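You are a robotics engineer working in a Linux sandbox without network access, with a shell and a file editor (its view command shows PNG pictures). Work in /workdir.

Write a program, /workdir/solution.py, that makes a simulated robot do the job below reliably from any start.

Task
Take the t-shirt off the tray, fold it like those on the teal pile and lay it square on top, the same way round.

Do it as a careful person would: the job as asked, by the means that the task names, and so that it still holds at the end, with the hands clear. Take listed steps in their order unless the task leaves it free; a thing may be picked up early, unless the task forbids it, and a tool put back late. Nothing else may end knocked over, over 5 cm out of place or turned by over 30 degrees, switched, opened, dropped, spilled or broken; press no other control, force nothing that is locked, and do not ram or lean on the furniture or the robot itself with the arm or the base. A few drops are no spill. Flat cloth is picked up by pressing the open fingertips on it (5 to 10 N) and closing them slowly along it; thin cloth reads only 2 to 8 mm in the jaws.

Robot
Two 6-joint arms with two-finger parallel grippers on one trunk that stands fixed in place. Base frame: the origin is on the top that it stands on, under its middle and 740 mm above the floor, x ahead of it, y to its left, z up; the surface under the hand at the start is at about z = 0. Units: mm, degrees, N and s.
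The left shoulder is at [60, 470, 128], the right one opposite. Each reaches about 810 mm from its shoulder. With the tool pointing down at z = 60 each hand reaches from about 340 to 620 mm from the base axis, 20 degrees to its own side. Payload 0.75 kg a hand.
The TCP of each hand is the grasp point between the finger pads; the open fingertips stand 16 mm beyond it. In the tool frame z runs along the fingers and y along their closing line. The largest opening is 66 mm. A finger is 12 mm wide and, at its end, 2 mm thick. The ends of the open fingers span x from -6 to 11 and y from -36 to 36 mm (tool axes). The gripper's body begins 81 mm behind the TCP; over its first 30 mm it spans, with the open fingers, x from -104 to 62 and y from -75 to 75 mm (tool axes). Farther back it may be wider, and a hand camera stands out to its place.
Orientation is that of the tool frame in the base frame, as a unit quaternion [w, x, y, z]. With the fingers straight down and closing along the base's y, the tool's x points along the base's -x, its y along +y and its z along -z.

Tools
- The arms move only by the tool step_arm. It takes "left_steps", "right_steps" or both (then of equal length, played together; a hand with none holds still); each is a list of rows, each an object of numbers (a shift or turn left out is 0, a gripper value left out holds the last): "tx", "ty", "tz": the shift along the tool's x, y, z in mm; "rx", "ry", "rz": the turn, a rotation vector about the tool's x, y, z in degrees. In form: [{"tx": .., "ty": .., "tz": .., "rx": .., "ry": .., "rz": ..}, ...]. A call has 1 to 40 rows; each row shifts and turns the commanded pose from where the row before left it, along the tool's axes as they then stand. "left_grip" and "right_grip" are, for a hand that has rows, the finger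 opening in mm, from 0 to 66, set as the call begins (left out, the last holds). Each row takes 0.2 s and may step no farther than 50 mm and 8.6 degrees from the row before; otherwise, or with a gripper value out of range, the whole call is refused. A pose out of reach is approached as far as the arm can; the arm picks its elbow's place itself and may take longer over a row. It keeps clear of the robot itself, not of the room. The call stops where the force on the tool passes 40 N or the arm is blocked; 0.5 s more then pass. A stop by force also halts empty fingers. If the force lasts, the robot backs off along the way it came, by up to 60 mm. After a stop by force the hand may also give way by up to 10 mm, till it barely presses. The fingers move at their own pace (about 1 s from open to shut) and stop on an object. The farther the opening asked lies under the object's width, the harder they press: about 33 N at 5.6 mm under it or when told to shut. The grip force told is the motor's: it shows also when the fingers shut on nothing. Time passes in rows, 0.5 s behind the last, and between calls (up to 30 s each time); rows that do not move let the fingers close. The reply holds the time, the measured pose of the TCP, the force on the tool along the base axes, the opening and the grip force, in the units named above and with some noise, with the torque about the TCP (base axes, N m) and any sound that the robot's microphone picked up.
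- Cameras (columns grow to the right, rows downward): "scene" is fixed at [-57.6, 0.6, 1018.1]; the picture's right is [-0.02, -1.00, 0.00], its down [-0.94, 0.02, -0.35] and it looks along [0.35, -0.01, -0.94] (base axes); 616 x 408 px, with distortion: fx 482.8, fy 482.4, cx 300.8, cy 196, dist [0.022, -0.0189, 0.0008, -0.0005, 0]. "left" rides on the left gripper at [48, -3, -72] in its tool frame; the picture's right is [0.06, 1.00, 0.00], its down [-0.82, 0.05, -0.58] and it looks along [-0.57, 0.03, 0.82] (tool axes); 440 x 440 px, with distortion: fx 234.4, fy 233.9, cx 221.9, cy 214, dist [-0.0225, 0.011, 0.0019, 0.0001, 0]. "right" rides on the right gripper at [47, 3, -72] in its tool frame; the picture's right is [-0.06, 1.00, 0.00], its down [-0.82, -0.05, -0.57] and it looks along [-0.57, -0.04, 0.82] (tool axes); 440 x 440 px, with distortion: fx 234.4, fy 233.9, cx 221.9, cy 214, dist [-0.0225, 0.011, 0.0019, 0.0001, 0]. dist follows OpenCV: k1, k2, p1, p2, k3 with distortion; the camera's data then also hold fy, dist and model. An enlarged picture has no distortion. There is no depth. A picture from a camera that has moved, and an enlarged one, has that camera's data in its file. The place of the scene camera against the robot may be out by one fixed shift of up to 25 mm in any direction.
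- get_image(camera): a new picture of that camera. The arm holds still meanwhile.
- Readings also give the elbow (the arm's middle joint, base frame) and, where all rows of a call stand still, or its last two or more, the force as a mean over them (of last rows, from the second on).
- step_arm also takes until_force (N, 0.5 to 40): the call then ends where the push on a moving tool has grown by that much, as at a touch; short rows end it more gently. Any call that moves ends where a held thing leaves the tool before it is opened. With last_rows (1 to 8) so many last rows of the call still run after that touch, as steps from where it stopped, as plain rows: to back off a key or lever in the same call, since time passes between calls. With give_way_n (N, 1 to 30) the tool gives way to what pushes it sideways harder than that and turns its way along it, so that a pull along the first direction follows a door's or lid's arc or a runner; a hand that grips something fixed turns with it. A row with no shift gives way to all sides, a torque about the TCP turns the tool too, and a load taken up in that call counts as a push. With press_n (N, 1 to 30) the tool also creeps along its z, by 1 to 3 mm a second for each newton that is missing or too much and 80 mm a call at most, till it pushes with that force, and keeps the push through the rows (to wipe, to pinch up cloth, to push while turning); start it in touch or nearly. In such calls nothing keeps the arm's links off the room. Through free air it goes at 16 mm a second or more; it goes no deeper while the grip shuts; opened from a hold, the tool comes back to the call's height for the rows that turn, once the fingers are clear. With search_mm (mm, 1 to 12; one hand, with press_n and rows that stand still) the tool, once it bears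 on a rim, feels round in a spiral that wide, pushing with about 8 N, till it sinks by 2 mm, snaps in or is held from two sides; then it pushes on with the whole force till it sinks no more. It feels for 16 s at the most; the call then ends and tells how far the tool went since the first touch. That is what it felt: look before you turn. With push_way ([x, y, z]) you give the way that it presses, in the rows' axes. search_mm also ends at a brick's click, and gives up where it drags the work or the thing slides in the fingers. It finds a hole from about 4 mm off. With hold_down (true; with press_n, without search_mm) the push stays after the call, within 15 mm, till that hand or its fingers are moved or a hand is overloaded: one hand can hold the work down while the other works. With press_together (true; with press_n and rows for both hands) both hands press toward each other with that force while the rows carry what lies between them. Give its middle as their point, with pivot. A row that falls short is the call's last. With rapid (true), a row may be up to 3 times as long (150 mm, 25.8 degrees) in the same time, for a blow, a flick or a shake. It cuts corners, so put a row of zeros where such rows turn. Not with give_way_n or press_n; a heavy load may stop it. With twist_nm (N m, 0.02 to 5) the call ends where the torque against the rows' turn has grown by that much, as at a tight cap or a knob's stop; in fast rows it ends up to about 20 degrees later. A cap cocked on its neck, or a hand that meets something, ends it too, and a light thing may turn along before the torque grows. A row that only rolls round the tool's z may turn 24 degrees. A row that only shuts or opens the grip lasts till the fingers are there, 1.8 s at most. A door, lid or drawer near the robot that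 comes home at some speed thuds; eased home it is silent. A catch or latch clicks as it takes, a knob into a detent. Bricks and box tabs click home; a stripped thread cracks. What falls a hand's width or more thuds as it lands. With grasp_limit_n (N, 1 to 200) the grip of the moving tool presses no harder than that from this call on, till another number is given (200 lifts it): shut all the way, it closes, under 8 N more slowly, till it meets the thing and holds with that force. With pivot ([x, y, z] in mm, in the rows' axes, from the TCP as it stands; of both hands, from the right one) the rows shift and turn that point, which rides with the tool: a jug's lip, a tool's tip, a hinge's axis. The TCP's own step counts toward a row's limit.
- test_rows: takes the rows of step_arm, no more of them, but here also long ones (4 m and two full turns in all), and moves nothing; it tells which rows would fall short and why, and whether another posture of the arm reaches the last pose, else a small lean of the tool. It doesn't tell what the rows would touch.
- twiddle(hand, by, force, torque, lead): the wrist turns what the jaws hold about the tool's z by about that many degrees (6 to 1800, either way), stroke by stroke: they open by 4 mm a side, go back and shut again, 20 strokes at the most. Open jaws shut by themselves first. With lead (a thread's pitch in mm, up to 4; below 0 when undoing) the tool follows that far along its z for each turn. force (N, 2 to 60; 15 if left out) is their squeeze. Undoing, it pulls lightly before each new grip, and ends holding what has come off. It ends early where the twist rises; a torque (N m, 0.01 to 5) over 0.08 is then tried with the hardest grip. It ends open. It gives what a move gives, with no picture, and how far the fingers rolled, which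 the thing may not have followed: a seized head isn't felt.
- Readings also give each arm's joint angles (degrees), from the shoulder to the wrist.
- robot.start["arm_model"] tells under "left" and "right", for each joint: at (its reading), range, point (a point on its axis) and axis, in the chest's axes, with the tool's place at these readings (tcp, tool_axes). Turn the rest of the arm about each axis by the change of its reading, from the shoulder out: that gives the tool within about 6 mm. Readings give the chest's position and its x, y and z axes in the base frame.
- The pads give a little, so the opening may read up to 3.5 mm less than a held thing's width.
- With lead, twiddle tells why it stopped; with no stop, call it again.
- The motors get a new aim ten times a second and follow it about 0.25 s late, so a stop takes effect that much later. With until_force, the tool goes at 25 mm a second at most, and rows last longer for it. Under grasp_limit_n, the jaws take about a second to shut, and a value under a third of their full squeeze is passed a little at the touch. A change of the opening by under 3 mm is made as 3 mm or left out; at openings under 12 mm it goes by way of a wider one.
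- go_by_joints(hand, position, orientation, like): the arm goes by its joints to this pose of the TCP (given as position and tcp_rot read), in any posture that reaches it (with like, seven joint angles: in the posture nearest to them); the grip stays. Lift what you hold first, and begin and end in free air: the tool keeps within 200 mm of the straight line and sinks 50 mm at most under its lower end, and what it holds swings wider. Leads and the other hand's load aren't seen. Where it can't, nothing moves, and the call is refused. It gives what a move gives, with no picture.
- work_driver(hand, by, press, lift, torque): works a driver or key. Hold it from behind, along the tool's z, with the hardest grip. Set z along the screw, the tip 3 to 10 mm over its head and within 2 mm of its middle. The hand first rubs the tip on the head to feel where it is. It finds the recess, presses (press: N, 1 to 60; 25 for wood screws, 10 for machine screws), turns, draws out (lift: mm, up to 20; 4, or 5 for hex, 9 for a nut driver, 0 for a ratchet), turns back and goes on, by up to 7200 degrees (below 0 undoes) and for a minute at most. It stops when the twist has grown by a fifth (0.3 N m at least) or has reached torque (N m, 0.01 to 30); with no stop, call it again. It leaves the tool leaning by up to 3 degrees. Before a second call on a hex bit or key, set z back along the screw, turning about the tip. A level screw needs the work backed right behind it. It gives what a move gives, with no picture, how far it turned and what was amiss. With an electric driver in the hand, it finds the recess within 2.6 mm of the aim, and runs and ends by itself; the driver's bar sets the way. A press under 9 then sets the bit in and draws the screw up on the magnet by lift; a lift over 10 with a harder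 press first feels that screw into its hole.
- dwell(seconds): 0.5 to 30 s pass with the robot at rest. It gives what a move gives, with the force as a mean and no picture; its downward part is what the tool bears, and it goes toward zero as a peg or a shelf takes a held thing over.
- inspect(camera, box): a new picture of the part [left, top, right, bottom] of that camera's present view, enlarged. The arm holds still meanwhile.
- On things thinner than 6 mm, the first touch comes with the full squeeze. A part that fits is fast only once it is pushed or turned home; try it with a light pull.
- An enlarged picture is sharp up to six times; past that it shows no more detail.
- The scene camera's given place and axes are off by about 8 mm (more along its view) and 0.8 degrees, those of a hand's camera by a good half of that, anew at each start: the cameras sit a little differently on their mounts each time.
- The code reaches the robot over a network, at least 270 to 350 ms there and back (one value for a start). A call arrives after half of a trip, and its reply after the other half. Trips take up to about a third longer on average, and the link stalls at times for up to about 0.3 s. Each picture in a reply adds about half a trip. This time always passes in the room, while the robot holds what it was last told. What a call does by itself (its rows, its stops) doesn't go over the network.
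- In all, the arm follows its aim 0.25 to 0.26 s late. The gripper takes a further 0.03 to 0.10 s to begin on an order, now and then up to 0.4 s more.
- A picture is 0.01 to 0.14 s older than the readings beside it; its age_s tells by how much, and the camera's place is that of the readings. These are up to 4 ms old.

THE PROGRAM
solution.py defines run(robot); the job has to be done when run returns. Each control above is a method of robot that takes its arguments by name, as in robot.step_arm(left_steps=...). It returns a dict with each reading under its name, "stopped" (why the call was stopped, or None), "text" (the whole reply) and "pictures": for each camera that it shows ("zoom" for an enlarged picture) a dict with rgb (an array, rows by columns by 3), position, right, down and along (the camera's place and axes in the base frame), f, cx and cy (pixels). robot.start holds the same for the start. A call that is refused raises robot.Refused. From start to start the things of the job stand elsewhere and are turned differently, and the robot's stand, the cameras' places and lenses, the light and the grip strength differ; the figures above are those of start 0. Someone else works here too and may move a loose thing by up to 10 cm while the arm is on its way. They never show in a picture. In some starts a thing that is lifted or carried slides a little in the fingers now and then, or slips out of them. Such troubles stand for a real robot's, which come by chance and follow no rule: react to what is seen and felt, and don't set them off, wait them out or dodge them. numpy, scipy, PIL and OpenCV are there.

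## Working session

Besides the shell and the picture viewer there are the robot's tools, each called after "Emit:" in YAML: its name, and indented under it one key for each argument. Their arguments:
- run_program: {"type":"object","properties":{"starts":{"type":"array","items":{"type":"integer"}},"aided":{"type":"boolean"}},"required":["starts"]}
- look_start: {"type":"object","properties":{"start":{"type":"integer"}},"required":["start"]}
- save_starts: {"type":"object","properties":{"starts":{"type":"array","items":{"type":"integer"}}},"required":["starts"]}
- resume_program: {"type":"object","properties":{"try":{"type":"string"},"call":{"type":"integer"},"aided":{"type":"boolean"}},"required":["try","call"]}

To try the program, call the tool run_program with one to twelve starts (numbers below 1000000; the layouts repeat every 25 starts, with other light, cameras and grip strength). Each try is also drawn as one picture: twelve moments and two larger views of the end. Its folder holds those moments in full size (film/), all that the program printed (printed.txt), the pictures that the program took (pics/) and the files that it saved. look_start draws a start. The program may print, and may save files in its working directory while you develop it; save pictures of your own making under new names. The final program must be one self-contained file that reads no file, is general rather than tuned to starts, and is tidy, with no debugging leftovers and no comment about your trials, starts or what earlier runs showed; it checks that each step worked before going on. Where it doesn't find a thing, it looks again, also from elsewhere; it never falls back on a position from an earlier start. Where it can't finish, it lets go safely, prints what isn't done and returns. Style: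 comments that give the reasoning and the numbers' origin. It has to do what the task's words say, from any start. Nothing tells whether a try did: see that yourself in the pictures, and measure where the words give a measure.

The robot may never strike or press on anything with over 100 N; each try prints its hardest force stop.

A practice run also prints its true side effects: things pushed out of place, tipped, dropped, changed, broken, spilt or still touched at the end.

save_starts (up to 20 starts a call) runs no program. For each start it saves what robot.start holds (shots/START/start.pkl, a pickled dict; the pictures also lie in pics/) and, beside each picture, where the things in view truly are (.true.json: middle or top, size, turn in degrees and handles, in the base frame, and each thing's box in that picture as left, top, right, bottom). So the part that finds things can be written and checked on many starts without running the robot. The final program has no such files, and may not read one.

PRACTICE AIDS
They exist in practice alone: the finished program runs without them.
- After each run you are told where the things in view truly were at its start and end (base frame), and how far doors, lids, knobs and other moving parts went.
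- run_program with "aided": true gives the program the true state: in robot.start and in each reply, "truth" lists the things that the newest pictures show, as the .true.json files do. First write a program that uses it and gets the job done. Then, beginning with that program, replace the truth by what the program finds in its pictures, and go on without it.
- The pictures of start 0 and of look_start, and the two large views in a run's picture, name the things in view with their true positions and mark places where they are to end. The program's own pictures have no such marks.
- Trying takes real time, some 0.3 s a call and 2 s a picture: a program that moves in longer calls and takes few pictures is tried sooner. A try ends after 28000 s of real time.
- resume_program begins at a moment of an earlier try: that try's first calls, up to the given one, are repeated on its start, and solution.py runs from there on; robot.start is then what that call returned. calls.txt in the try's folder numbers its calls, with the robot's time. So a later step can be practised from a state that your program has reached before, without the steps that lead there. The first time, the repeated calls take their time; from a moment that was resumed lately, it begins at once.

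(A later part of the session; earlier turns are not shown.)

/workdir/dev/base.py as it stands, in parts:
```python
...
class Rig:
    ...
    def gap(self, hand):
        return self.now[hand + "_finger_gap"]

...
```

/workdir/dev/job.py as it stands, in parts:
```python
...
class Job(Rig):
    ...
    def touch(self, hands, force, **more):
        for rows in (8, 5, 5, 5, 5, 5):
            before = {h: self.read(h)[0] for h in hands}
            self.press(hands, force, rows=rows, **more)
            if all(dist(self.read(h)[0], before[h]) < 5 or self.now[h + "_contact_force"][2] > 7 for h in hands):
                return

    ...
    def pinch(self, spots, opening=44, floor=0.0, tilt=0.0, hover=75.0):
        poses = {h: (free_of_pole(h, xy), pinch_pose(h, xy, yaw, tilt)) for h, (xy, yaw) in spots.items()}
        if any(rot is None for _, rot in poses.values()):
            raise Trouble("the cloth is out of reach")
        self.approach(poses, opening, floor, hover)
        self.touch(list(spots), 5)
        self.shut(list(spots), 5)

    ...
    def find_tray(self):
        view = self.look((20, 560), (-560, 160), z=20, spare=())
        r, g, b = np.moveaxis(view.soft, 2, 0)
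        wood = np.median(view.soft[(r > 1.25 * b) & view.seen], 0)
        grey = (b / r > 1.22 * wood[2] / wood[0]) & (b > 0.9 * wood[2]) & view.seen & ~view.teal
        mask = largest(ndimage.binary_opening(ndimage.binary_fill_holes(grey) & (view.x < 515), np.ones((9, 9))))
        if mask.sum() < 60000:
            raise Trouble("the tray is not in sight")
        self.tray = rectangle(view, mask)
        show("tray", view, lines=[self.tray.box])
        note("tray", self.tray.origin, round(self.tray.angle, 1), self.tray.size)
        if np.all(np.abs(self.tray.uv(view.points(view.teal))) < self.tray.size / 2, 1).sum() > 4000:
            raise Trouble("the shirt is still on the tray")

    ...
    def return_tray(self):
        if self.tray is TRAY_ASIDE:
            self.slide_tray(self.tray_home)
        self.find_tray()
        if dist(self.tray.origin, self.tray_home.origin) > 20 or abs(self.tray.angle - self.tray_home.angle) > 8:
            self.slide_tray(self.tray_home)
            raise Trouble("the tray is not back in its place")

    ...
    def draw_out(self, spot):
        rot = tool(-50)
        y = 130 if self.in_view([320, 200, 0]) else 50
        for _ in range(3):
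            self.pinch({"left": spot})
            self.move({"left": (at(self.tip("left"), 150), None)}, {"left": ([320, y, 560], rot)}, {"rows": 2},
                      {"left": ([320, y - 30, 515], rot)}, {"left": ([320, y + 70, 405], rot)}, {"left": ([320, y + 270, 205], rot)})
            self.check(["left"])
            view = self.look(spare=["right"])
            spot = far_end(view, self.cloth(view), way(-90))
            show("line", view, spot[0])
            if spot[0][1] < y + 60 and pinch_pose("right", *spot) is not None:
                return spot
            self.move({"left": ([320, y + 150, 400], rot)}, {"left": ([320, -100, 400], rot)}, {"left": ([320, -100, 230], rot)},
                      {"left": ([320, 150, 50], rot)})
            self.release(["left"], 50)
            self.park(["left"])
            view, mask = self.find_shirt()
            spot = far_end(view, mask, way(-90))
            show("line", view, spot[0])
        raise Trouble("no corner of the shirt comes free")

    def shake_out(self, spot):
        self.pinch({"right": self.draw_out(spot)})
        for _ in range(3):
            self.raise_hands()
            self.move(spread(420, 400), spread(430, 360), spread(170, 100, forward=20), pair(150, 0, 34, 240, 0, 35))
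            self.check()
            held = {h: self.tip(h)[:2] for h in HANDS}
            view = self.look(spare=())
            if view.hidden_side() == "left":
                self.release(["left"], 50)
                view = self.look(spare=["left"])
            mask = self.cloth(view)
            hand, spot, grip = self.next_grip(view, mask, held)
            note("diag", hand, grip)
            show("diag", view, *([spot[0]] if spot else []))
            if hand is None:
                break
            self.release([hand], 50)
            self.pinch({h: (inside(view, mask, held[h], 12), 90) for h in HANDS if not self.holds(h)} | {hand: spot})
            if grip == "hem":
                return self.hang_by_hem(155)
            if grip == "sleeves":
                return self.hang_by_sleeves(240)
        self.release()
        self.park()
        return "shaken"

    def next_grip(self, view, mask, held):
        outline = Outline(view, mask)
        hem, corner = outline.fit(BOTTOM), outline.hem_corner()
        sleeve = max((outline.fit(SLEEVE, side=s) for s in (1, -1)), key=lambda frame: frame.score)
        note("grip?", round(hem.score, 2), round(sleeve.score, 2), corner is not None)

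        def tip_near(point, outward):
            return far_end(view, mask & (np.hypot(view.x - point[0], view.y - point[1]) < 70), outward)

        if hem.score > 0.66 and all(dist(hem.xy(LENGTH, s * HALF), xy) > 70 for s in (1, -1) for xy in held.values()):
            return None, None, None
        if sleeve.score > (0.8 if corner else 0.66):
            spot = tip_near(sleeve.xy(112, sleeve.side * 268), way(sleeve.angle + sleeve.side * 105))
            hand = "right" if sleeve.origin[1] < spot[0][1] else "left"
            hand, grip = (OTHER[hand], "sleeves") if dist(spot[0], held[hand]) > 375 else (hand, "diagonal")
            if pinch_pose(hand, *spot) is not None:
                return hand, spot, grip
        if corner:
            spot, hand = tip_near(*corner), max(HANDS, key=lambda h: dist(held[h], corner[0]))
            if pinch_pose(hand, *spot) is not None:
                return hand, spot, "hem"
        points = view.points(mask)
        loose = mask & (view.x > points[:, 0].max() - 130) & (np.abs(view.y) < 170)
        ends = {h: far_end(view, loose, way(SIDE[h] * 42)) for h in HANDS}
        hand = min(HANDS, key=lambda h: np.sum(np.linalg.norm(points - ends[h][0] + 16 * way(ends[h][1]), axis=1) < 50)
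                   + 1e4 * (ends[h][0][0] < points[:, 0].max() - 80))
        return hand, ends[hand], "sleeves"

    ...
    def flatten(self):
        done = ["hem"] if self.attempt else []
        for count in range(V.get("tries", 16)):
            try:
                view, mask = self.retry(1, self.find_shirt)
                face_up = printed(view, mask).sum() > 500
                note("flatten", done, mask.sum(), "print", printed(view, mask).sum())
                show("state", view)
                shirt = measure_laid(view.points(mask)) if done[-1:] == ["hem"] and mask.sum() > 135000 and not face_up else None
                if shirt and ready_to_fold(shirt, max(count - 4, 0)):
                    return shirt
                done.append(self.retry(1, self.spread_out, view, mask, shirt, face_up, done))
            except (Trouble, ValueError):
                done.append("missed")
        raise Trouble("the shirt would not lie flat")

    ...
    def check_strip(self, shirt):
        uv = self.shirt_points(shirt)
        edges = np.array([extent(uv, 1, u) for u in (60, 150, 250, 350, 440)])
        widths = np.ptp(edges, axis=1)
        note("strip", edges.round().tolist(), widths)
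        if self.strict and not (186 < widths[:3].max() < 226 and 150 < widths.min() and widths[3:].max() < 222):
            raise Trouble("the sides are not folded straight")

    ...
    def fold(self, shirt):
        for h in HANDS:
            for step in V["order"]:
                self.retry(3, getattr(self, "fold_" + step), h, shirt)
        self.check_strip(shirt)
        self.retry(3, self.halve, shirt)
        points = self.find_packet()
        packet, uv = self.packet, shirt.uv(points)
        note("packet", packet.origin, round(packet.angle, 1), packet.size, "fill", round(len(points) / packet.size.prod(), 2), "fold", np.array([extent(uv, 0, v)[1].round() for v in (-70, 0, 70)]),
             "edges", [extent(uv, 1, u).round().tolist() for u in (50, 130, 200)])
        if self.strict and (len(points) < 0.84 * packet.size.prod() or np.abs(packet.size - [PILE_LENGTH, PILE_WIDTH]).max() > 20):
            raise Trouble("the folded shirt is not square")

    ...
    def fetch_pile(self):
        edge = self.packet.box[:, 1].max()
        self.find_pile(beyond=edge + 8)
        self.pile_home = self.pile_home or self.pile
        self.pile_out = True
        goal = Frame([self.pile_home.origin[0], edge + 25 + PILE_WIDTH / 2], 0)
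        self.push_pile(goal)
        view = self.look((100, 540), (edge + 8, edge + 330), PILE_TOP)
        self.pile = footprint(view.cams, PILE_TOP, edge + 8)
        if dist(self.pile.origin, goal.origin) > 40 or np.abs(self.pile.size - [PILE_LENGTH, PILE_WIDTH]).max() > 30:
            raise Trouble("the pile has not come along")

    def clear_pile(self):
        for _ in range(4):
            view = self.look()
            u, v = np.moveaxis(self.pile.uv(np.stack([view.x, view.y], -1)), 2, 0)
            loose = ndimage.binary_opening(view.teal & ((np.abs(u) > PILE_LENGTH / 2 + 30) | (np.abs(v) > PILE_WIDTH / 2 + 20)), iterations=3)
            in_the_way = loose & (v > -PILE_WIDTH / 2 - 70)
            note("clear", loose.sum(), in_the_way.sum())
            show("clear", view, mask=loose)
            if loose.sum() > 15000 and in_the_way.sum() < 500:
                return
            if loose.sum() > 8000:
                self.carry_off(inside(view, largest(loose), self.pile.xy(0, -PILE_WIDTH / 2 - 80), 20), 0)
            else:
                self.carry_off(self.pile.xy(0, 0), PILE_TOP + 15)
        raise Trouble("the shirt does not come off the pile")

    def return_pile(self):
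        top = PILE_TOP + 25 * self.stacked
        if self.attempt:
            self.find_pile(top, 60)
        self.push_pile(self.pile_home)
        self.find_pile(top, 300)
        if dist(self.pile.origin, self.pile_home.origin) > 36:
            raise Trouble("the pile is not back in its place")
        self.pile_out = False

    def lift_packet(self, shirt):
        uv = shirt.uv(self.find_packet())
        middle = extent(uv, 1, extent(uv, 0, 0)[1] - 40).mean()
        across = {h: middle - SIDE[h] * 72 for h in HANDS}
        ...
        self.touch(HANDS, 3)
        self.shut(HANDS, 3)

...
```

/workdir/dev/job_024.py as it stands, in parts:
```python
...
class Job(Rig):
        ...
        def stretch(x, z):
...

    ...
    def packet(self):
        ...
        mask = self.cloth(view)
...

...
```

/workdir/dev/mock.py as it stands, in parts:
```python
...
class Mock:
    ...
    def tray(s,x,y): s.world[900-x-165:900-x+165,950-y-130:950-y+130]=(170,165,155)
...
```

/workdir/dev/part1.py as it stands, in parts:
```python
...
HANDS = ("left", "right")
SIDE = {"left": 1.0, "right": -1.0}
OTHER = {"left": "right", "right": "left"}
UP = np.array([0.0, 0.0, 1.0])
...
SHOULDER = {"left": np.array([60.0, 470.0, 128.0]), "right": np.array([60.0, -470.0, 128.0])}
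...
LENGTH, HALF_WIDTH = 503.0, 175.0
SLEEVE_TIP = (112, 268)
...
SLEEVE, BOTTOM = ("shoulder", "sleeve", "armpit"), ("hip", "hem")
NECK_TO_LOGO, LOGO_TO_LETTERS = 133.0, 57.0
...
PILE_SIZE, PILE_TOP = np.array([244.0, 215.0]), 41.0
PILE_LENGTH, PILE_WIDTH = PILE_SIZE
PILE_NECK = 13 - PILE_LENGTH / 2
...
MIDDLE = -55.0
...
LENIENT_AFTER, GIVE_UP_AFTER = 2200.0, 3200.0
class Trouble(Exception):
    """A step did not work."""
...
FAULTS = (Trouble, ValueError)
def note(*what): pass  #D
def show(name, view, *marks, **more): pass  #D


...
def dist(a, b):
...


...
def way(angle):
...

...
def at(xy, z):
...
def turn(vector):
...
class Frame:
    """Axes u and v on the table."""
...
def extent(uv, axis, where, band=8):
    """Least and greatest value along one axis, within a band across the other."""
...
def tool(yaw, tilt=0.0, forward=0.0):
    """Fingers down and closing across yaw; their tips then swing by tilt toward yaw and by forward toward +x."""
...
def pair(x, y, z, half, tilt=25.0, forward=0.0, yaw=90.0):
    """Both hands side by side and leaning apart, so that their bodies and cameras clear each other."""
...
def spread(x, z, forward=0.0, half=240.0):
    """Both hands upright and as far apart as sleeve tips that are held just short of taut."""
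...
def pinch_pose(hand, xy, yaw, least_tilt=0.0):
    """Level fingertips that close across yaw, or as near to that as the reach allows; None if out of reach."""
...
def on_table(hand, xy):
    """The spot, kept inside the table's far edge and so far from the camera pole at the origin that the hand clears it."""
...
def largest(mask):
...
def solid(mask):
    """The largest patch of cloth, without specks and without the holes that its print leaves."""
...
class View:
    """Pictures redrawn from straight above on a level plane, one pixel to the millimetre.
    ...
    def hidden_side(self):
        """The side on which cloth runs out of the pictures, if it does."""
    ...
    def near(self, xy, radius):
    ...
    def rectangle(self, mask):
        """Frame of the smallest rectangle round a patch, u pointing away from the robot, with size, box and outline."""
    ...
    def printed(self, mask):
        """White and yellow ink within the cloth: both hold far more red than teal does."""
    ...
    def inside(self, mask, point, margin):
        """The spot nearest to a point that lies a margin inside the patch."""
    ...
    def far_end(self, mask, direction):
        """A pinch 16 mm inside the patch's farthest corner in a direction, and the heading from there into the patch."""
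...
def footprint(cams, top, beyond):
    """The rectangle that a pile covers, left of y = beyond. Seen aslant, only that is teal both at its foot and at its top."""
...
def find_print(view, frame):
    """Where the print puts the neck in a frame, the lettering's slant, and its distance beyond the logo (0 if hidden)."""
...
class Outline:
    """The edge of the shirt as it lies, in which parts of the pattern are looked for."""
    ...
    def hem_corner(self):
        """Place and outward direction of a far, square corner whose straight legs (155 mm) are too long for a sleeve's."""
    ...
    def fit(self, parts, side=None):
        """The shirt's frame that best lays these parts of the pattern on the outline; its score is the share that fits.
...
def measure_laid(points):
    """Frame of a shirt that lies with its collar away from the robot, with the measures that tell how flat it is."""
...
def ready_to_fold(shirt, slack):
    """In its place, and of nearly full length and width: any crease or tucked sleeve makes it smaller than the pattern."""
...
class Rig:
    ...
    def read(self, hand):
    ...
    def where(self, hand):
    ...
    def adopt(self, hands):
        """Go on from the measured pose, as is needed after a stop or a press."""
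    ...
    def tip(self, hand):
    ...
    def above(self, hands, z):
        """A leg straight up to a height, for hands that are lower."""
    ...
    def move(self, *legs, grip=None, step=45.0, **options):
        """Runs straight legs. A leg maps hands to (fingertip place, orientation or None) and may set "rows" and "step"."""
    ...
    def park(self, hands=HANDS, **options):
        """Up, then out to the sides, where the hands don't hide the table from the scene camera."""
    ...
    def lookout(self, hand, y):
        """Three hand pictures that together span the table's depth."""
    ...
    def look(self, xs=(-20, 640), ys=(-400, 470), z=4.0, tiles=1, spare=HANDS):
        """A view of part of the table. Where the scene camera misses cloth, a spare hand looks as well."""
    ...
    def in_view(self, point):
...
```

```bash
cd /workdir; cat > dev/part2.py <<'E'


class Grips(Rig):
    """Pinching cloth, letting go of it, and trying a step again."""

    attempt = 0        # failed tries of the step that was begun last
    unsettled = False  # a step broke off, so the hands may be anywhere and hold anything
    pile_out = False   # the pile stands beside the working place

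    def press(self, hands, force, rows=6, **options):
        self.move({h: self.goal[h] for h in hands} | {"rows": rows}, press_n=force, **options)

    def touch(self, hands, force, **options):
        """Creeps on until the fingertips rest on something; the joints sag too much to trust a height."""
        for rows in (8, 5, 5, 5, 5, 5):
            before = {h: self.read(h)[0] for h in hands}
            self.press(hands, force, rows, **options)
            if all(dist(self.read(h)[0], before[h]) < 5 or self.now[h + "_contact_force"][2] > 7 for h in hands):
                return

    def grasp(self, hands, force=5):
        """Presses the open fingertips on the cloth and shuts them along it. Friction adds some newtons to the force."""
        self.touch(hands, force)
        self.press(hands, force, grip={h: 0 for h in hands})
        self.adopt(hands)
        self.check(hands)

    def holds(self, hand):
        """Empty fingers shut to 0; one layer of cloth reads under a millimetre, a bunch of it far more."""
        return 0.2 < self.now[hand + "_finger_gap"] < 22

    def check(self, hands=HANDS):
        if not all(map(self.holds, hands)):
            raise Trouble("there is nothing in the fingers")

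    def approach(self, poses, opening, floor=0.0, hover=75.0):
        """Brings the open fingertips 16 mm over their spots, half of that back along tilted fingers, which creep forward."""
        self.move(self.above(poses, hover), {h: (at(xy, hover), rot) for h, (xy, rot) in poses.items()},
                  {h: (at(xy, floor + 16) - 8 * rot[:, 2] * [1, 1, 0], rot) for h, (xy, rot) in poses.items()} | {"step": 20},
                  grip={h: opening for h in poses})

    def pinch(self, spots, opening=44, floor=0.0, tilt=0.0, hover=75.0):
        """Takes the cloth at a (place, yaw) for each given hand."""
        poses = {h: (on_table(h, xy), pinch_pose(h, xy, yaw, tilt)) for h, (xy, yaw) in spots.items()}
        if any(rot is None for _, rot in poses.values()):
            raise Trouble("the cloth is out of reach")
        self.approach(poses, opening, floor, hover)
        self.grasp(list(spots))

    def raise_hands(self):
        self.move(self.above(HANDS, 105))
        self.check()

    def release(self, hands=HANDS, opening=40):
        self.move({"rows": 2}, grip={h: opening for h in hands})

    def set_down(self, hand):
        """Lifts what one hand holds clear of the table and trails it down, away from both the tray and the pile."""
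        y, end = (-110, -110) if self.pile_out else (90, 160)
        rot = tool(-SIDE[hand] * 50)
        self.move(self.above([hand], 420), *[{hand: (point, rot)} for point in ([420, y, 380], [420, y, 300], [150, end, 60])])

    def clear_hands(self):
        """Lets go without dropping anything: what hangs in the air is first lowered to the table."""
        holding = [h for h in HANDS if self.holds(h)]
        empty = [h for h in HANDS if h not in holding]
        if empty:
            self.release(empty)
            self.park(empty)
        if not holding:
            return
        z = max(self.tip(h)[2] for h in holding)
        if z > 100 and empty:
            self.set_down(*holding)
        elif z > 100:
            half = np.clip(dist(self.tip("left"), self.tip("right")) / 2 - 15, 75, 200)
            self.move(pair(400, MIDDLE, z, half), pair(200, MIDDLE, 70, half))
        self.release(holding)
        self.park(holding)

    def retry(self, tries, step, *arguments):
        """Runs a step, each try beginning with empty hands; raises the last try's fault."""
        for attempt in range(tries):
            try:
                if self.unsettled:
                    self.clear_hands()
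                    self.unsettled = False
                self.attempt = attempt
                return step(*arguments)
            except FAULTS as fault:
                print(f"{self.now['clock']:.0f} s, {step.__name__.replace('_', ' ')}: {fault}")
                note("TROUBLE", step.__name__, fault)  #D
                self.unsettled = True
                if attempt == tries - 1:
                    raise


# ---------------------------------------------------------------- the job

class Job(Grips):
    # Right of the sleeve of a shirt that is spread at MIDDLE, and ahead of the right arm's foot.
    TRAY_ASIDE = Frame([365, -490], 0)

    pile = pile_home = tray = tray_home = packet = None
    stacked = False  # the shirt lies on the pile
    strict = True    # a fold that is not neat is made again

    def cloth(self, view):
        """The shirt: the largest teal patch outside the pile. Seen aslant, the pile's top shows shifted along it."""
        uv = np.abs(self.pile.uv(np.stack([view.x, view.y], -1)))
        return solid(view.teal & np.any(uv > PILE_SIZE / 2 + [40, 15], -1))

    def find_shirt(self):
        view = self.look(tiles=2)
        return view, self.cloth(view)

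    # ------------------------------------------------------------ tray

    def find_tray(self):
        """The tray is the large grey patch: bluer than the wood, and unlike a shadow no darker."""
        area = (20, 560), (-560, 160)
        view = self.look(*area, z=20, spare=())
        if self.attempt > 1:
            view = View(view.cams + self.lookout("right", -200), 20, *area)
        r, g, b = np.moveaxis(view.soft, 2, 0)
        wood = np.median(view.soft[(r > 1.25 * b) & view.seen], 0)
        grey = (b / r > 1.22 * wood[2] / wood[0]) & (b > 0.9 * wood[2]) & view.seen & ~view.teal
        mask = largest(ndimage.binary_opening(ndimage.binary_fill_holes(grey) & (view.x < 515), np.ones((9, 9))))
        if mask.sum() < 60000:
            raise Trouble("the tray is not in sight")
        self.tray = view.rectangle(mask)
        show("tray", view, lines=[self.tray.box]); note("tray", self.tray.origin, round(self.tray.angle, 1), self.tray.size)  #D
        if np.all(np.abs(self.tray.uv(view.points(view.teal))) < self.tray.size / 2, 1).sum() > 4000:
            raise Trouble("the shirt is still on the tray")

    def carry_off(self, spot, floor):
        hand = "left" if spot[1] > 100 else "right"
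        self.pinch({hand: (spot, -SIDE[hand] * 50)}, opening=60, floor=floor, hover=130)
        self.set_down(hand)
        self.check([hand])
        self.release([hand], 50)
        self.park([hand])

    def lift_heap(self, floor):
        view = self.look()
        mask = self.cloth(view)
        self.carry_off(view.inside(mask, view.points(mask).mean(0) - [15, 0], 25), floor)

    def unload_tray(self):
        self.lift_heap(25)
        self.find_tray()

    def slide_tray(self, goal):
        """Draws the tray by its right rim, which is 22 mm high; a corner in the way keeps it off the right arm's foot."""
        def rim(frame, z):
            return {"right": (at(frame.xy(0, 3 - self.tray_home.size[1] / 2), z), tool(frame.angle))}

        start = self.tray
        corner = [Frame([self.TRAY_ASIDE.origin[0], self.tray_home.origin[1] - 40], 0)] if self.TRAY_ASIDE in (start, goal) else []
        self.move(rim(start, 90), rim(start, 12) | {"step": 25}, grip={"right": 40})
        try:
            self.move({}, grip={"right": 0})
            self.check(["right"])
            self.move(*[rim(stop, 15) for stop in corner + [goal]], step=30)
            self.tray = goal
        finally:
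            self.move({}, grip={"right": 30})
            self.park(["right"])

    def clear_tray(self):
        self.find_tray()
        self.tray_home = self.tray_home or self.tray
        self.slide_tray(self.TRAY_ASIDE)

    def return_tray(self):
        if self.tray is self.TRAY_ASIDE and self.attempt < 2:
            self.slide_tray(self.tray_home)
        self.find_tray()
        if dist(self.tray.origin, self.tray_home.origin) > 20 or abs(self.tray.angle - self.tray_home.angle) > 8:
            self.slide_tray(self.tray_home)
            raise Trouble("the tray is not back in its place")

    # ------------------------------------------------------------ spreading the shirt out
    # Hung by one corner, the shirt shows the opposite one lowest. Hung by those two, it shows a third. So the hands get
    # to both sleeves, which brings out the hem; and hung by the hem's corners it can be drawn flat over the table's edge.

    def draw_out(self, spot):
        """The left hand hangs the shirt by a spot and trails it down in a line; returns a pinch at the line's free end."""
        y = 130 if self.in_view([320, 200, 0]) else 50

        def left_hand(*points):
            return [{"left": ([320, v, z], tool(-50))} for v, z in points]

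        for _ in range(3):
            self.pinch({"left": spot})
            # 560 mm up, little of the shirt's 650 mm diagonal is left on the table; its end stays put on the way down.
            self.move(self.above(["left"], 150), *left_hand((y, 560)), {"rows": 2},
                      *left_hand((y - 30, 515), (y + 70, 405), (y + 270, 205)))
            self.check(["left"])
            view = self.look(spare=["right"])
            spot = view.far_end(self.cloth(view), way(-90))
            show("line", view, spot[0])  #D
            if spot[0][1] < y + 60 and pinch_pose("right", *spot) is not None:
                return spot
            # A short line means that the hand is far from a corner: lay it within reach and begin from its other end.
            self.move(*left_hand((y + 150, 400), (-100, 400), (-100, 230), (150, 50)))
            self.release(["left"], 50)
            self.park(["left"])
            view, mask = self.find_shirt()
            spot = view.far_end(mask, way(-90))
            show("line", view, spot[0])  #D
        raise Trouble("no corner of the shirt comes free")

    def next_grip(self, view, mask, held):
        """With the shirt spread from two held corners: which hand moves to which spot, and what the hands then hold."""
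        outline = Outline(view, mask)
        hem, corner = outline.fit(BOTTOM), outline.hem_corner()

        def free(point):
            return all(dist(point, xy) > 70 for xy in held.values())

        def tip_near(point, outward):
            return view.far_end(mask & view.near(point, 70), outward)

        note("grip?", round(hem.score, 2), corner is not None)  #D
        # Two thirds of a pattern part rarely fit by chance; but a hem corner looks much like a sleeve's end.
        if hem.score > 0.66 and all(free(hem.xy(LENGTH, s * HALF_WIDTH)) for s in (1, -1)):
            return None, None, "shaken"
        for sleeve in sorted((outline.fit(SLEEVE, side) for side in (1, -1)), key=lambda frame: -frame.score):
            note("grip? sleeve", round(sleeve.score, 2))  #D
            end = sleeve.xy(SLEEVE_TIP[0], sleeve.side * SLEEVE_TIP[1])
            if sleeve.score > (0.8 if corner else 0.66) and free(end):
                spot = tip_near(end, way(sleeve.angle + sleeve.side * 105))
                # The hand on the collar's side holds the other sleeve only if it is nearly a sleeve span away.
                hand = "right" if sleeve.origin[1] < spot[0][1] else "left"
                hand, grip = (OTHER[hand], "sleeves") if dist(spot[0], held[hand]) > 375 else (hand, "diagonal")
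                if pinch_pose(hand, *spot) is not None:
                    return hand, spot, grip
        if corner:
            spot, hand = tip_near(*corner), max(HANDS, key=lambda h: dist(held[h], corner[0]))
            if pinch_pose(hand, *spot) is not None:
                return hand, spot, "hem"
        # Else the likeliest sleeve is the sharper of the two far corners.
        points = view.points(mask)
        farthest = points[:, 0].max()
        loose = mask & (view.x > farthest - 130) & (np.abs(view.y) < 170)
        ends = {h: view.far_end(loose, way(SIDE[h] * 42)) for h in HANDS}

        def bluntness(hand):
            xy, inward = ends[hand]
            return xy[0] < farthest - 80, np.sum(mask & view.near(xy - 16 * way(inward), 50))

        hand = min(HANDS, key=bluntness)
        return hand, ends[hand], "sleeves"

    def shake_out(self, spot):
        """Works from one spot to a hold on both sleeves or both hem corners, and lays the shirt down from there."""
        self.pinch({"right": self.draw_out(spot)})
        for _ in range(3):
            self.raise_hands()
            self.move(spread(420, 400), spread(430, 360), spread(170, 100, forward=20), spread(150, 34, forward=35)
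                      | pair(150, 0, 34, 240, tilt=0, forward=35))
            self.check()
            held = {h: self.tip(h)[:2] for h in HANDS}
            view = self.look(spare=())
            if view.hidden_side() == "left":
                self.release(["left"], 50)
                view = self.look(spare=["left"])
            mask = self.cloth(view)
            hand, spot, grip = self.next_grip(view, mask, held)
            note("diag", hand, grip); show("diag", view, *([spot[0]] if spot else []))  #D
            if hand is None:
                break
            self.release([hand], 50)
            self.pinch({h: (view.inside(mask, held[h], 12), 90) for h in HANDS if not self.holds(h)} | {hand: spot})
            if grip == "hem":
                return self.hang_by_hem(HALF_WIDTH - 20)
            if grip == "sleeves":
                return self.hang_by_sleeves(240)
        self.release()
        self.park()
        return "shaken"

    def hang_by_sleeves(self, half):
        """The hem touches down near the robot and the shirt is laid away from it, so the hem ends within easy reach."""
        self.raise_hands()
        self.move(*[spread(x, z, half=half) for x, z in ((250, 450), (125, 430), (125, 375), (210, 270), (440, 70), (505, 32))])
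        self.release()
        self.park()
        return "sleeves"

    def hang_by_hem(self, half):
        """The shirt hangs free beyond the far edge and is drawn in over it, which strokes it flat and opens the sleeves."""
        self.raise_hands()
        self.move(*[pair(x, MIDDLE, z, half) for x, z in ((350, 300), (380, 540), (530, 505), (555, 420), (480, 240))],
                  pair(330, MIDDLE, 85, half, forward=10), pair(134, MIDDLE, 42, half), pair(100, MIDDLE, 28, half) | {"step": 20})
        self.check()
        self.release(opening=44)
        self.move(pair(88, MIDDLE, 70, half), step=20)
        self.park()
        return "hem"

    def spread_out(self, view, mask, shirt, face_up, done):
        """One step toward a flat shirt, chosen by what shows and by the steps done so far; returns the step's name."""
        if done[-2:] == ["missed"] * 2:
            self.lift_heap(0)
            return "moved"
        stuck = done[-4:] == ["sleeves", "hem"] * 2 or done[-3:] == ["hem"] * 3 or (shirt and shirt.sleeve < HALF_WIDTH + 25)
        if shirt and not stuck:
            spots = {h: view.far_end(mask & (view.x > 380), way(SIDE[h] * 75)) for h in HANDS}
            self.pinch(spots)
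            return self.hang_by_sleeves(min(240, dist(spots["left"][0], spots["right"][0]) / 2 - 8))
        hem = Outline(view, mask).fit(BOTTOM)
        note("hem fit", round(hem.score, 2), round(hem.angle))  #D
        if hem.score > 0.57:
            # Each hem corner has its hand, or the shirt would come to lie face up.
            s = 1 if face_up else -1
            corners = [view.inside(mask, hem.xy(LENGTH - 15, s * SIDE[h] * (HALF_WIDTH - 20)), 13) for h in HANDS]
            crossed = corners[0][1] < corners[1][1] - 100
            if not (stuck or crossed) and all(pinch_pose(h, p, 0, 15) is not None and p[0] < 525 for h, p in zip(HANDS, corners)):
                self.pinch({h: (p, hem.angle + 90) for h, p in zip(HANDS, corners)}, opening=36, tilt=15)
                return self.hang_by_hem(dist(*corners) / 2 + 4)
            corner = view.inside(mask, hem.xy(LENGTH, s * HALF_WIDTH), 12)
            if pinch_pose("left", corner, 0) is not None and corner[0] < 520:
                return self.shake_out((corner, hem.angle + s * 45))
        angles = (135, 90) if done[-1:] == ["hem"] else (-15, 40, 90)
        ends = [view.far_end(mask & (view.x < 525), way(angle)) for angle in angles]
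        return self.shake_out(next((end for end in ends if 260 < dist(end[0], SHOULDER["left"][:2]) < 700), ends[-1]))

    def flatten(self, done):
        """Spreads the shirt until it is ready to fold, asking a millimetre less after each try past the fourth."""
        for count in range(16):
            if self.now["clock"] > GIVE_UP_AFTER:
                break
            try:
                view, mask = self.retry(1, self.find_shirt)
                face_up = view.printed(mask).sum() > 500
                note("flatten", done, mask.sum(), "print", view.printed(mask).sum()); show("state", view)  #D
                # A flat shirt covers about 170 000 mm².
                laid = done[-1:] == ["hem"] and mask.sum() > 135000 and not face_up
                shirt = measure_laid(view.points(mask)) if laid else None
                if shirt and ready_to_fold(shirt, max(count - 4, 0)):
                    return shirt
                done.append(self.retry(1, self.spread_out, view, mask, shirt, face_up, done))
            except FAULTS:
                done.append("missed")
        raise Trouble("the shirt would not lie flat")

    # ------------------------------------------------------------ folding
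    # Places are (u, w) here: w is the distance from the shirt's middle toward the hand that works.

    def shirt_points(self, shirt):
        view = self.look(ys=(-400, 260))
        show("side", view)  #D
        return shirt.uv(view.points(self.cloth(view)))

    def turn_in(self, hand, shirt, held, end, stretch, wanted):
        """Carries a point of the edge over to the end, then draws it on until the fold is as near the middle as wanted."""
        s, start = SIDE[hand], tool(shirt.angle + 180)
        # The fingers close across the edge, so that it hinges between them instead of twisting.
        self.approach({hand: (on_table(hand, shirt.xy(held * [1, -s])), start)}, 36)
        self.grasp([hand])
        floor = min(self.tip(hand)[2], 12)

        def arc(share, beyond=0.0, up=0.0):
            # Three quarters as high as a half circle, so that the flap never lifts the body; and higher by the arm's sag.
            u, w = held + (end - held) * (1 - np.cos(np.pi * share)) / 2
            xy = on_table(hand, shirt.xy(u, -s * (w - beyond)))
            sag = np.clip((dist(xy, SHOULDER[hand][:2]) - 450) / 12, 4, 20)
            z = floor + sag + up + 8 + 10 * share + 0.375 * (held[1] - end[1]) * np.sin(np.pi * share)
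            return {hand: (at(xy, z), turn([s * np.radians(20 * share), 0, 0]) @ start)}

        self.move(*[arc(share) for share in np.linspace(0, 1, 7)[1:]], step=25)
        self.check([hand])
        beyond = 0
        for _ in range(3):
            view = self.look(ys=(-400, 260), spare=())
            u, w = (shirt.uv(view.points(ndimage.binary_opening(view.teal, iterations=2))) * [1, -s]).T
            excess = w[(u > stretch[0]) & (u < stretch[1])].max() - wanted
            show("hold", view); note("excess", round(excess), beyond)  #D
            if excess < 3:
                break
            # A fold moves half as far as the edge that is drawn.
            beyond = min(beyond + min(1.8 * excess, 35), end[1] + 60)
            self.move(arc(1, beyond), step=15)
        # The fingers slide off inward: lifted straight up, the one under the flap would open it again.
        self.release([hand], 24)
        self.move(arc(1, beyond + 42, 5), step=15)
        self.park([hand])

    def fold_sleeve(self, hand, shirt):
        """Mirrors the sleeve's tip about a line 4 mm outside the pile's edge; the fold's roundness takes up the rest."""
        deeper = 8 * self.attempt
        uw = self.shirt_points(shirt) * [1, -SIDE[hand]]
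        sleeve = uw[(uw[:, 0] > 60) & (uw[:, 0] < 170)]
        held = sleeve[sleeve[:, 1] > sleeve[:, 1].max() - 20 - deeper].mean(0)
        note("sleeve", hand, held)  #D
        if held[1] > PILE_WIDTH / 2 + 10:
            self.turn_in(hand, shirt, held, np.array([held[0] - 5, PILE_WIDTH + 9 - held[1]]), (20, 200), PILE_WIDTH / 2 - 2)

    def fold_corner(self, hand, shirt):
        """Brings the hem's corner nearly to the middle: it springs part way open when the shirt hangs, and must not show."""
        deeper = 6 * self.attempt
        uw = self.shirt_points(shirt) * [1, -SIDE[hand]]
        outer = uw[(uw[:, 0] > 380) & (uw[:, 1] > 60)]
        corner = outer[np.argmax(outer.sum(1))]
        u = extent(uw, 0, corner[1] - 25)[1] - 15 - deeper
        held = np.array([u, extent(uw, 1, u - 5, 6)[1] - 12 - deeper])
        end = np.array([max(u, extent(uw, 0, 30)[1] - 15) + 3, 14])
        note("corner", hand, held, end)  #D
        if held[1] > PILE_WIDTH / 2 - 20:
            self.turn_in(hand, shirt, held, end, (420, 480), HALF_WIDTH / 2 - 2)

    def halve(self, shirt):
        """Both hands carry the hem, with the turned-in corners, over to the shoulders."""
        deeper = 10 * self.attempt
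        uv = self.shirt_points(shirt)
        widths = np.array([np.ptp(extent(uv, 1, u)) for u in (60, 150, 250, 350, 440)])
        note("strip", [extent(uv, 1, u).round().tolist() for u in (60, 150, 250, 350, 440)], widths)  #D
        if self.strict and not (widths[:3].max() > PILE_WIDTH - 25 and widths.max() < PILE_WIDTH + 11 and widths.min() > 140):
            raise Trouble("the sides are not folded straight")
        at_top, hem = extent(uv, 1, 60).mean(), extent(uv, 1, 435)
        at_hem, half = hem.mean(), max(np.ptp(hem) / 2 - 21, 55)
        across = {h: at_hem - SIDE[h] * half for h in HANDS}
        spots = {h: on_table(h, shirt.xy(extent(uv, 0, v)[1] - 16 - deeper, v)) for h, v in across.items()}
        self.pinch({h: (xy, shirt.angle + 90) for h, xy in spots.items()}, opening=36, tilt=33)
        floor = {h: min(self.tip(h)[2], 12) for h in HANDS}
        # The round fold of four layers takes up 16 mm of the pile's length.
        line = PILE_LENGTH + 16

        def arc(share, beyond=0.0, up=0.0):
            # Taut on the way; spreading again at the touchdown wipes the drooping corners inward.
            wider = np.interp(share, [0, 0.25, 0.6, 0.875, 1], [0, 6, 6, -14, 9])
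            leg = {}
            for h in HANDS:
                radius = shirt.uv(spots[h])[0] - line
                xy = shirt.xy(line + radius * np.cos(np.pi * share) - beyond,
                              at_hem + (at_top - at_hem) * share - SIDE[h] * (half + wider))
                z = floor[h] + 10 + up + 22 * share + 0.8 * radius * np.sin(np.pi * share)
                leg[h] = at(xy, z), tool(shirt.angle + SIDE[h] * 90, 33)
            return leg

        self.move(*[arc(share) for share in np.linspace(0, 1, 9)[1:]], step=30)
        self.release(opening=30)
        self.move(arc(1, 35), arc(1, 40, 60), step=15)
        self.park()

    def find_packet(self):
        left = self.packet.box[:, 1].max() + 8 if self.pile_out else MIDDLE + 200
        view = self.look((180, 620), (MIDDLE - 200, left), z=12)
        mask = solid(view.teal)
        self.packet = view.rectangle(mask)
        show("packet", view, lines=[self.packet.box])  #D
        return view.points(mask)

    def fold(self, shirt):
        for hand in HANDS:
            self.retry(3, self.fold_sleeve, hand, shirt)
            self.retry(3, self.fold_corner, hand, shirt)
        self.retry(3, self.halve, shirt)
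        # The sloping shoulders and the neck leave about a tenth of the rectangle empty.
        filled = len(self.find_packet()) / self.packet.size.prod()
        note("packet", self.packet.origin, round(self.packet.angle, 1), self.packet.size, "fill", round(filled, 2))  #D
        if np.abs(self.packet.size - PILE_SIZE).max() > (21 if self.strict else 50) or self.strict and filled < 0.84:
            raise Trouble("the folded shirt is not square")

    # ------------------------------------------------------------ pile

    def find_pile(self, top=PILE_TOP, beyond=330):
        """The pile stands outside the scene camera's view, so the left hand looks, from another place at each try."""
        found = footprint(self.lookout("left", (400, 480, 300)[self.attempt % 3]), top, beyond)
        if np.abs(found.size - PILE_SIZE).max() > 45:
            raise Trouble("the pile does not stand free and in full view")
        self.pile = found

    def push_pile(self, goal):
        """Both open fingertips push low on the pile's side, so that it can neither turn nor shear."""
        s = np.sign(goal.origin[1] - self.pile.origin[1])
        # The pile goes where the fingertips face; on the way out it trails them by some degrees.
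        steer = np.clip(s * (goal.origin[0] - self.pile.origin[0]) / 6, -8, 8)
        rot = tool(s * 90 - steer + (7 if s > 0 else 0), 12)
        start, behind = self.pile.xy(0, -s * (PILE_WIDTH / 2 + 45)), goal.xy(0, -s * (PILE_WIDTH / 2 + 2))
        self.approach({"left": (start, rot)}, 66, hover=170)
        self.touch(["left"], 2, push_way=(self.aim["left"][1].T @ -UP).tolist())
        self.adopt(["left"])
        # Just off the table; and rising where the arm reaches out, since sagging fingertips would dig in.
        z = self.tip("left")[2] + 4
        self.move({"left": (at(start, z), rot)}, {"left": (at(behind, z if s > 0 else z + 6), rot)}, step=15)
        self.move({"left": (at(behind - [0, s * 30], 30), rot)}, {"left": (at(behind - [0, s * 45], 170), rot)})
        self.park(["left"])
        self.pile = goal

    def fetch_pile(self):
        edge = self.packet.box[:, 1].max()
        self.find_pile(beyond=edge + 8)
        self.pile_home = self.pile_home or self.pile
        self.pile_out = True
        goal = Frame([self.pile_home.origin[0], edge + 25 + PILE_WIDTH / 2], 0)
        self.push_pile(goal)
        view = self.look((100, 540), (edge + 8, edge + 330), PILE_TOP)
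        self.pile = footprint(view.cams, PILE_TOP, edge + 8)
        if dist(self.pile.origin, goal.origin) > 40 or np.abs(self.pile.size - PILE_SIZE).max() > 30:
            raise Trouble("the pile has not come along")
        # The logo lies in the half away from the collar.
        note("pile print", find_print(view, self.pile))  #D
        if find_print(view, self.pile)[0][0] + NECK_TO_LOGO < 0:
            raise Trouble("the pile's collars point away from the robot")

    def clear_pile(self):
        """Takes the shirt off the pile and out of the way of the hand that is to push."""
        for _ in range(4):
            view = self.look()
            uv = self.pile.uv(np.stack([view.x, view.y], -1))
            loose = ndimage.binary_opening(view.teal & np.any(np.abs(uv) > PILE_SIZE / 2 + [30, 20], -1), iterations=3)
            in_the_way = loose & (uv[..., 1] > -PILE_WIDTH / 2 - 70)
            note("clear", loose.sum(), in_the_way.sum()); show("clear", view, mask=loose)  #D
            if loose.sum() > 15000 and in_the_way.sum() < 500:
                return
            if loose.sum() > 8000:
                self.carry_off(view.inside(largest(loose), self.pile.xy(0, -PILE_WIDTH / 2 - 80), 20), 0)
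            else:
                self.carry_off(self.pile.origin, PILE_TOP + 15)
        raise Trouble("the shirt does not come off the pile")

    def return_pile(self):
        top = PILE_TOP + 25 * self.stacked
        if self.attempt:
            self.find_pile(top, 60)
        if dist(self.pile.origin, self.pile_home.origin) > 36:
            self.push_pile(self.pile_home)
            self.find_pile(top, 300)
        if dist(self.pile.origin, self.pile_home.origin) > 36:
            raise Trouble("the pile is not back in its place")
        self.pile_out = False

    def restore_pile(self):
        if self.pile_out:
            if not self.stacked:
                self.retry(2, self.clear_pile)
            self.retry(4, self.return_pile)

    # ------------------------------------------------------------ stacking

    def lift_packet(self, shirt, half):
        """Both hands take the fold, where one pinch holds all layers, and raise it until the shirt hangs."""
        uv = shirt.uv(self.find_packet())
        middle = extent(uv, 1, extent(uv, 0, 0)[1] - 40).mean()
        across = {h: middle - SIDE[h] * (half - 2) for h in HANDS}
        self.approach({h: (shirt.xy(extent(uv, 0, v)[1] - 12, v), tool(shirt.angle + SIDE[h] * 90, 30))
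                       for h, v in across.items()}, 44, hover=90)
        self.grasp(HANDS, 3)

    def view_pile(self, spare=HANDS):
        x, y = self.pile.origin
        view = self.look((x - 200, x + 200), (y - 200, y + 200), PILE_TOP * 1.5, spare=spare)
        show("placed" if spare else "held", view, lines=[self.pile.xy(np.array([[1, 1], [1, -1], [-1, -1], [-1, 1]]) * PILE_SIZE / 2)])  #D
        return view

    def place(self, shirt):
        """Hangs the shirt by its fold, touches its collar down at the pile's near edge and lays it away from the robot.

        That turns the print up. While the hands still hold, the print tells if it must be hung and laid once more.
        """
        half = 74
        self.retry(2, self.lift_packet, shirt, half)
        x, y = (self.tip("left") + self.tip("right"))[:2] / 2
        self.move(pair(x + 15, y, 90, half, 30), pair(x + 70, y, 210, half, 30), pair(x + 70, y, 340, half, 30), step=30)
        self.check()
        # The fingers hold 24 mm inside the fold. The lane ends under them; it aims right of the collar's place,
        # since the right arm sags more and so swings the hanging shirt to the left.
        length = PILE_LENGTH - 24
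        lane = Frame(self.pile.xy(length - PILE_LENGTH / 2, 3), self.pile.angle + 2)
        sag = {h: 0.0 for h in HANDS}

        def over(along, height):
            return {h: (at(lane.xy(along - length, SIDE[h] * half), PILE_TOP + height + sag[h]),
                        tool(lane.angle - SIDE[h] * 90, 30 if h == "left" else 38)) for h in HANDS}

        # The hands start 25 mm short of the edge and go forward about as far as they sink, so that nothing drags.
        hanging = -25, length + 45
        way_down = (-25, length - 4), (20, length - 49), (75, length - 94), (140, 68), (length - 25, 36), (length, 25)
        self.move(over(-25, length + 90), over(*hanging), {"rows": 2}, step=25)
        self.check()
        sag = {h: np.clip(self.tip(h)[2] - self.where(h)[0][2], 0, 30) for h in HANDS}
        for last in (False, False, True):
            self.move(*[over(*point) for point in way_down], step=15)
            self.check()
            miss = find_print(self.view_pile(spare=()), self.pile)[0] - [PILE_NECK - 2, 3]
            note("held", miss, round(lane.angle - self.pile.angle, 1))  #D
            if last or abs(miss[0]) < 16 and abs(miss[1]) < 9:
                break
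            self.move(*[over(*point) for point in way_down[-2::-1]], over(*hanging), step=20)
            # A miss along the pile is shared between both ends; one across it is taken out at the collar alone.
            lane = Frame(lane.xy(np.clip(-miss[0] / 2, -6, 6), 0), lane.angle + np.clip(np.degrees(miss[1] / length), -7, 7))
            self.move(over(*hanging), {"rows": 2})
        self.release(opening=34)
        self.stacked = True
        self.move(over(length + 40, 28), over(length + 40, 85), step=15)
        self.park()

    def judge(self):
        """The task's measures: nothing out by over 15 mm, edges within 25 mm, and the collar in the middle on top."""
        view = self.view_pile()
        neck, slant, spacing = find_print(view, self.pile)
        uv = self.pile.uv(footprint(view.cams, PILE_TOP + 25, 0).outline)
        # Per side, how far the outline passes the pile's. The thick fold at the far end shows 3 mm too far out.
        out = np.r_[uv.max(0) - [3, 0], -uv.min(0)] - np.tile(PILE_SIZE / 2, 2)
        note("judge", "neck", neck, "slant", round(slant, 1), "spacing", round(spacing, 1), out)  #D
        # A crease across the front would bring the lettering nearer to the logo.
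        smooth = spacing > LOGO_TO_LETTERS - 6
        if out.max() > 15 or abs(neck[0] - PILE_NECK + 3) > 20 or abs(neck[1]) > 20 or abs(slant) > 9 or not smooth:
            raise Trouble(f"the shirt is not square on the pile (out by {out.max():.0f} mm, turned by {slant:.0f} degrees)")

    def fold_and_stack(self, rounds):
        again = self.attempt > 0
        self.strict = self.attempt < rounds - 1 and self.now["clock"] < LENIENT_AFTER
        if self.stacked and self.now["clock"] > LENIENT_AFTER + 500:
            raise Trouble("no time is left to fold the shirt again")
        self.stacked = False
        self.restore_pile()
        shirt = self.flatten(["hem"] if again else [])
        self.fold(shirt)
        self.retry(3, self.fetch_pile)
        self.place(shirt)
        self.judge()

    def do_shirt(self):
        self.retry(2, self.calibrate)
        self.retry(3, self.find_pile)
        self.retry(5, self.unload_tray)
        self.retry(3, self.clear_tray)
        self.retry(6, self.fold_and_stack, 6)

    def restore_tray(self):
        if self.tray_home:
            self.retry(4, self.return_tray)

    def withdraw(self):
        self.retry(2, self.move, {h: ([200, SIDE[h] * 330, 330], tool(0)) for h in HANDS})


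def run(robot):
    job = Job(robot)
    for step, failure in ((job.do_shirt, "the shirt does not lie neatly folded on the pile"),
                          (job.restore_pile, "the pile is not back in its place"),
                          (job.restore_tray, "the tray is not back in its place"),
                          (job.withdraw, "the hands are not drawn back")):
        try:
            step()
        except FAULTS as fault:
            print(f"Not done: {failure}. ({fault})")
E
python3 - <<'E'
p='/workdir/dev/part2.py'; s=open(p).read()
a="""spread(170, 100, forward=20), spread(150, 34, forward=35)
                      | pair(150, 0, 34, 240, tilt=0, forward=35))"""
assert a in s
s=s.replace(a,"""spread(170, 100, forward=20), pair(150, 0, 34, 240, 0, 35))""")
s=s.replace('''"""Both hands take the fold, where one pinch holds all layers, and raise it until the shirt hangs."""''','''"""Both hands take the fold, where one pinch holds all layers."""''').replace("lift_packet","take_packet")
open(p,'w').write(s)
E
cat > dev/build.sh <<'E'
#!/bin/bash
cd /workdir/dev; cat part1.py part2.py > final.py; grep -v '#D$' final.py > clean.py; python3 -m pyflakes clean.py 2>/dev/null; python3 -c "import ast;ast.parse(open('clean.py').read())"; awk 'length>132{print FILENAME": "FNR": "length}' clean.py; wc -l clean.py
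E
chmod +x dev/build.sh; dev/build.sh
```

```text
1311 clean.py
```

```bash
cd /workdir; ls dev; cat dev/build.sh; cat solution.py; wc -l dev/part1.py dev/part2.py dev/final.py dev/clean.py
```

```text
V.json
__pycache__
base.py
base_024.py
base_025.py
build.sh
cal_128.pkl
calposes.py
caltest.py
caltest2.py
clean.py
col.py
core.py
crop.py
dbg.py
ev.sh
final.py
fix1.pkl
fix12.pkl
fix13.pkl
fix15.pkl
fix18.pkl
fix21.pkl
fix22.pkl
fix24.pkl
fix28.pkl
fix3.pkl
fix7.pkl
fix9.pkl
hc.py
job.py
job_021.py
job_024.py
job_025.py
job_030.py
job_031.py
job_032.py
job_035.py
job_036.py
lg.sh
mock.py
part1.py
part2.py
pick.py
pk.py
pv.py
res.py
seq.py
shape.py
sheet.py
stub_resume.py
t1.py
t2.py
t3.py
t4.py
t5.py
t6.py
t7.py
t8.py
t9.py
#!/bin/bash
cd /workdir/dev; cat part1.py part2.py > final.py; grep -v '#D$' final.py > clean.py; python3 -m pyflakes clean.py 2>/dev/null; python3 -c "import ast;ast.parse(open('clean.py').read())"; awk 'length>132{print FILENAME": "FNR": "length}' clean.py; wc -l clean.py
import os,sys,traceback,json,glob; sys.path.insert(0,'/workdir/dev')
import base,shape,job,dbg
from job import *
dbg.hook(base,shape,job)
def run(robot):
    try: go(robot)
    except Exception: dbg.note(traceback.format_exc()[-700:])
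def go(robot):
    k=dbg.start_no()%12
    V.update(order=('sleeve','corner'),pull=3,span=5,hem=[10,24][k%2],hemw=[84,89][k%2],slack=[0,14][k//2%2],top=112,topw=105,bias=4,near=10,half=21,taut=6,line=263,held=24,tries=5,rounds=5,skim=4,**{'from':-25})
    j=Job(robot); dbg.note(V)
    judge,stack,strip=j.judge,j.fold_and_stack,j.check_strip
    def peek(name):
        c=(j.tip('left')+j.tip('right'))/2
        cam=j.zoom([[c[0]+a,c[1]+b,z] for a in (-120,120) for b in (-150,150) for z in (40,c[2])])
        cv2.imwrite(f'dbg/{j.n:03d}_{name}.jpg',cam['rgb'][:,:,::-1])
        dbg.note('PEEK',name,j.where('left')[0],j.where('right')[0],dbg.truth(j))
    j.peek=peek
    def judged():
        try: judge()
        finally:
            dbg.note('TS',[t for t in j.truth if t['name']=='teal t-shirt'],[(t['centre'],t['yaw']) for t in j.truth if 'folded' in t['name']]); dbg.note('CK placed',j.n)
        dbg.note('GOOD')
    def fold_and_stack():
        if j.now['clock']>250: return
        dbg.note('ROUND',j.attempt); stack()
    def check_strip(shirt):
        j.strict=False; strip(shirt)
    fl=j.find_shirt
    def find_shirt():
        if j.now['clock']>345: raise RuntimeError('late')
        return fl()
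    j.judge,j.fold_and_stack,j.check_strip,j.find_shirt=judged,fold_and_stack,check_strip,find_shirt
    j.return_tray=lambda:None
    rp=j.return_pile
    j.return_pile=lambda:rp() if j.now['clock']<480 and j.attempt==0 else None
    j.work(); dbg.note('END')
   687 dev/part1.py
   650 dev/part2.py
  1337 dev/final.py
  1311 dev/clean.py
  3985 total
```

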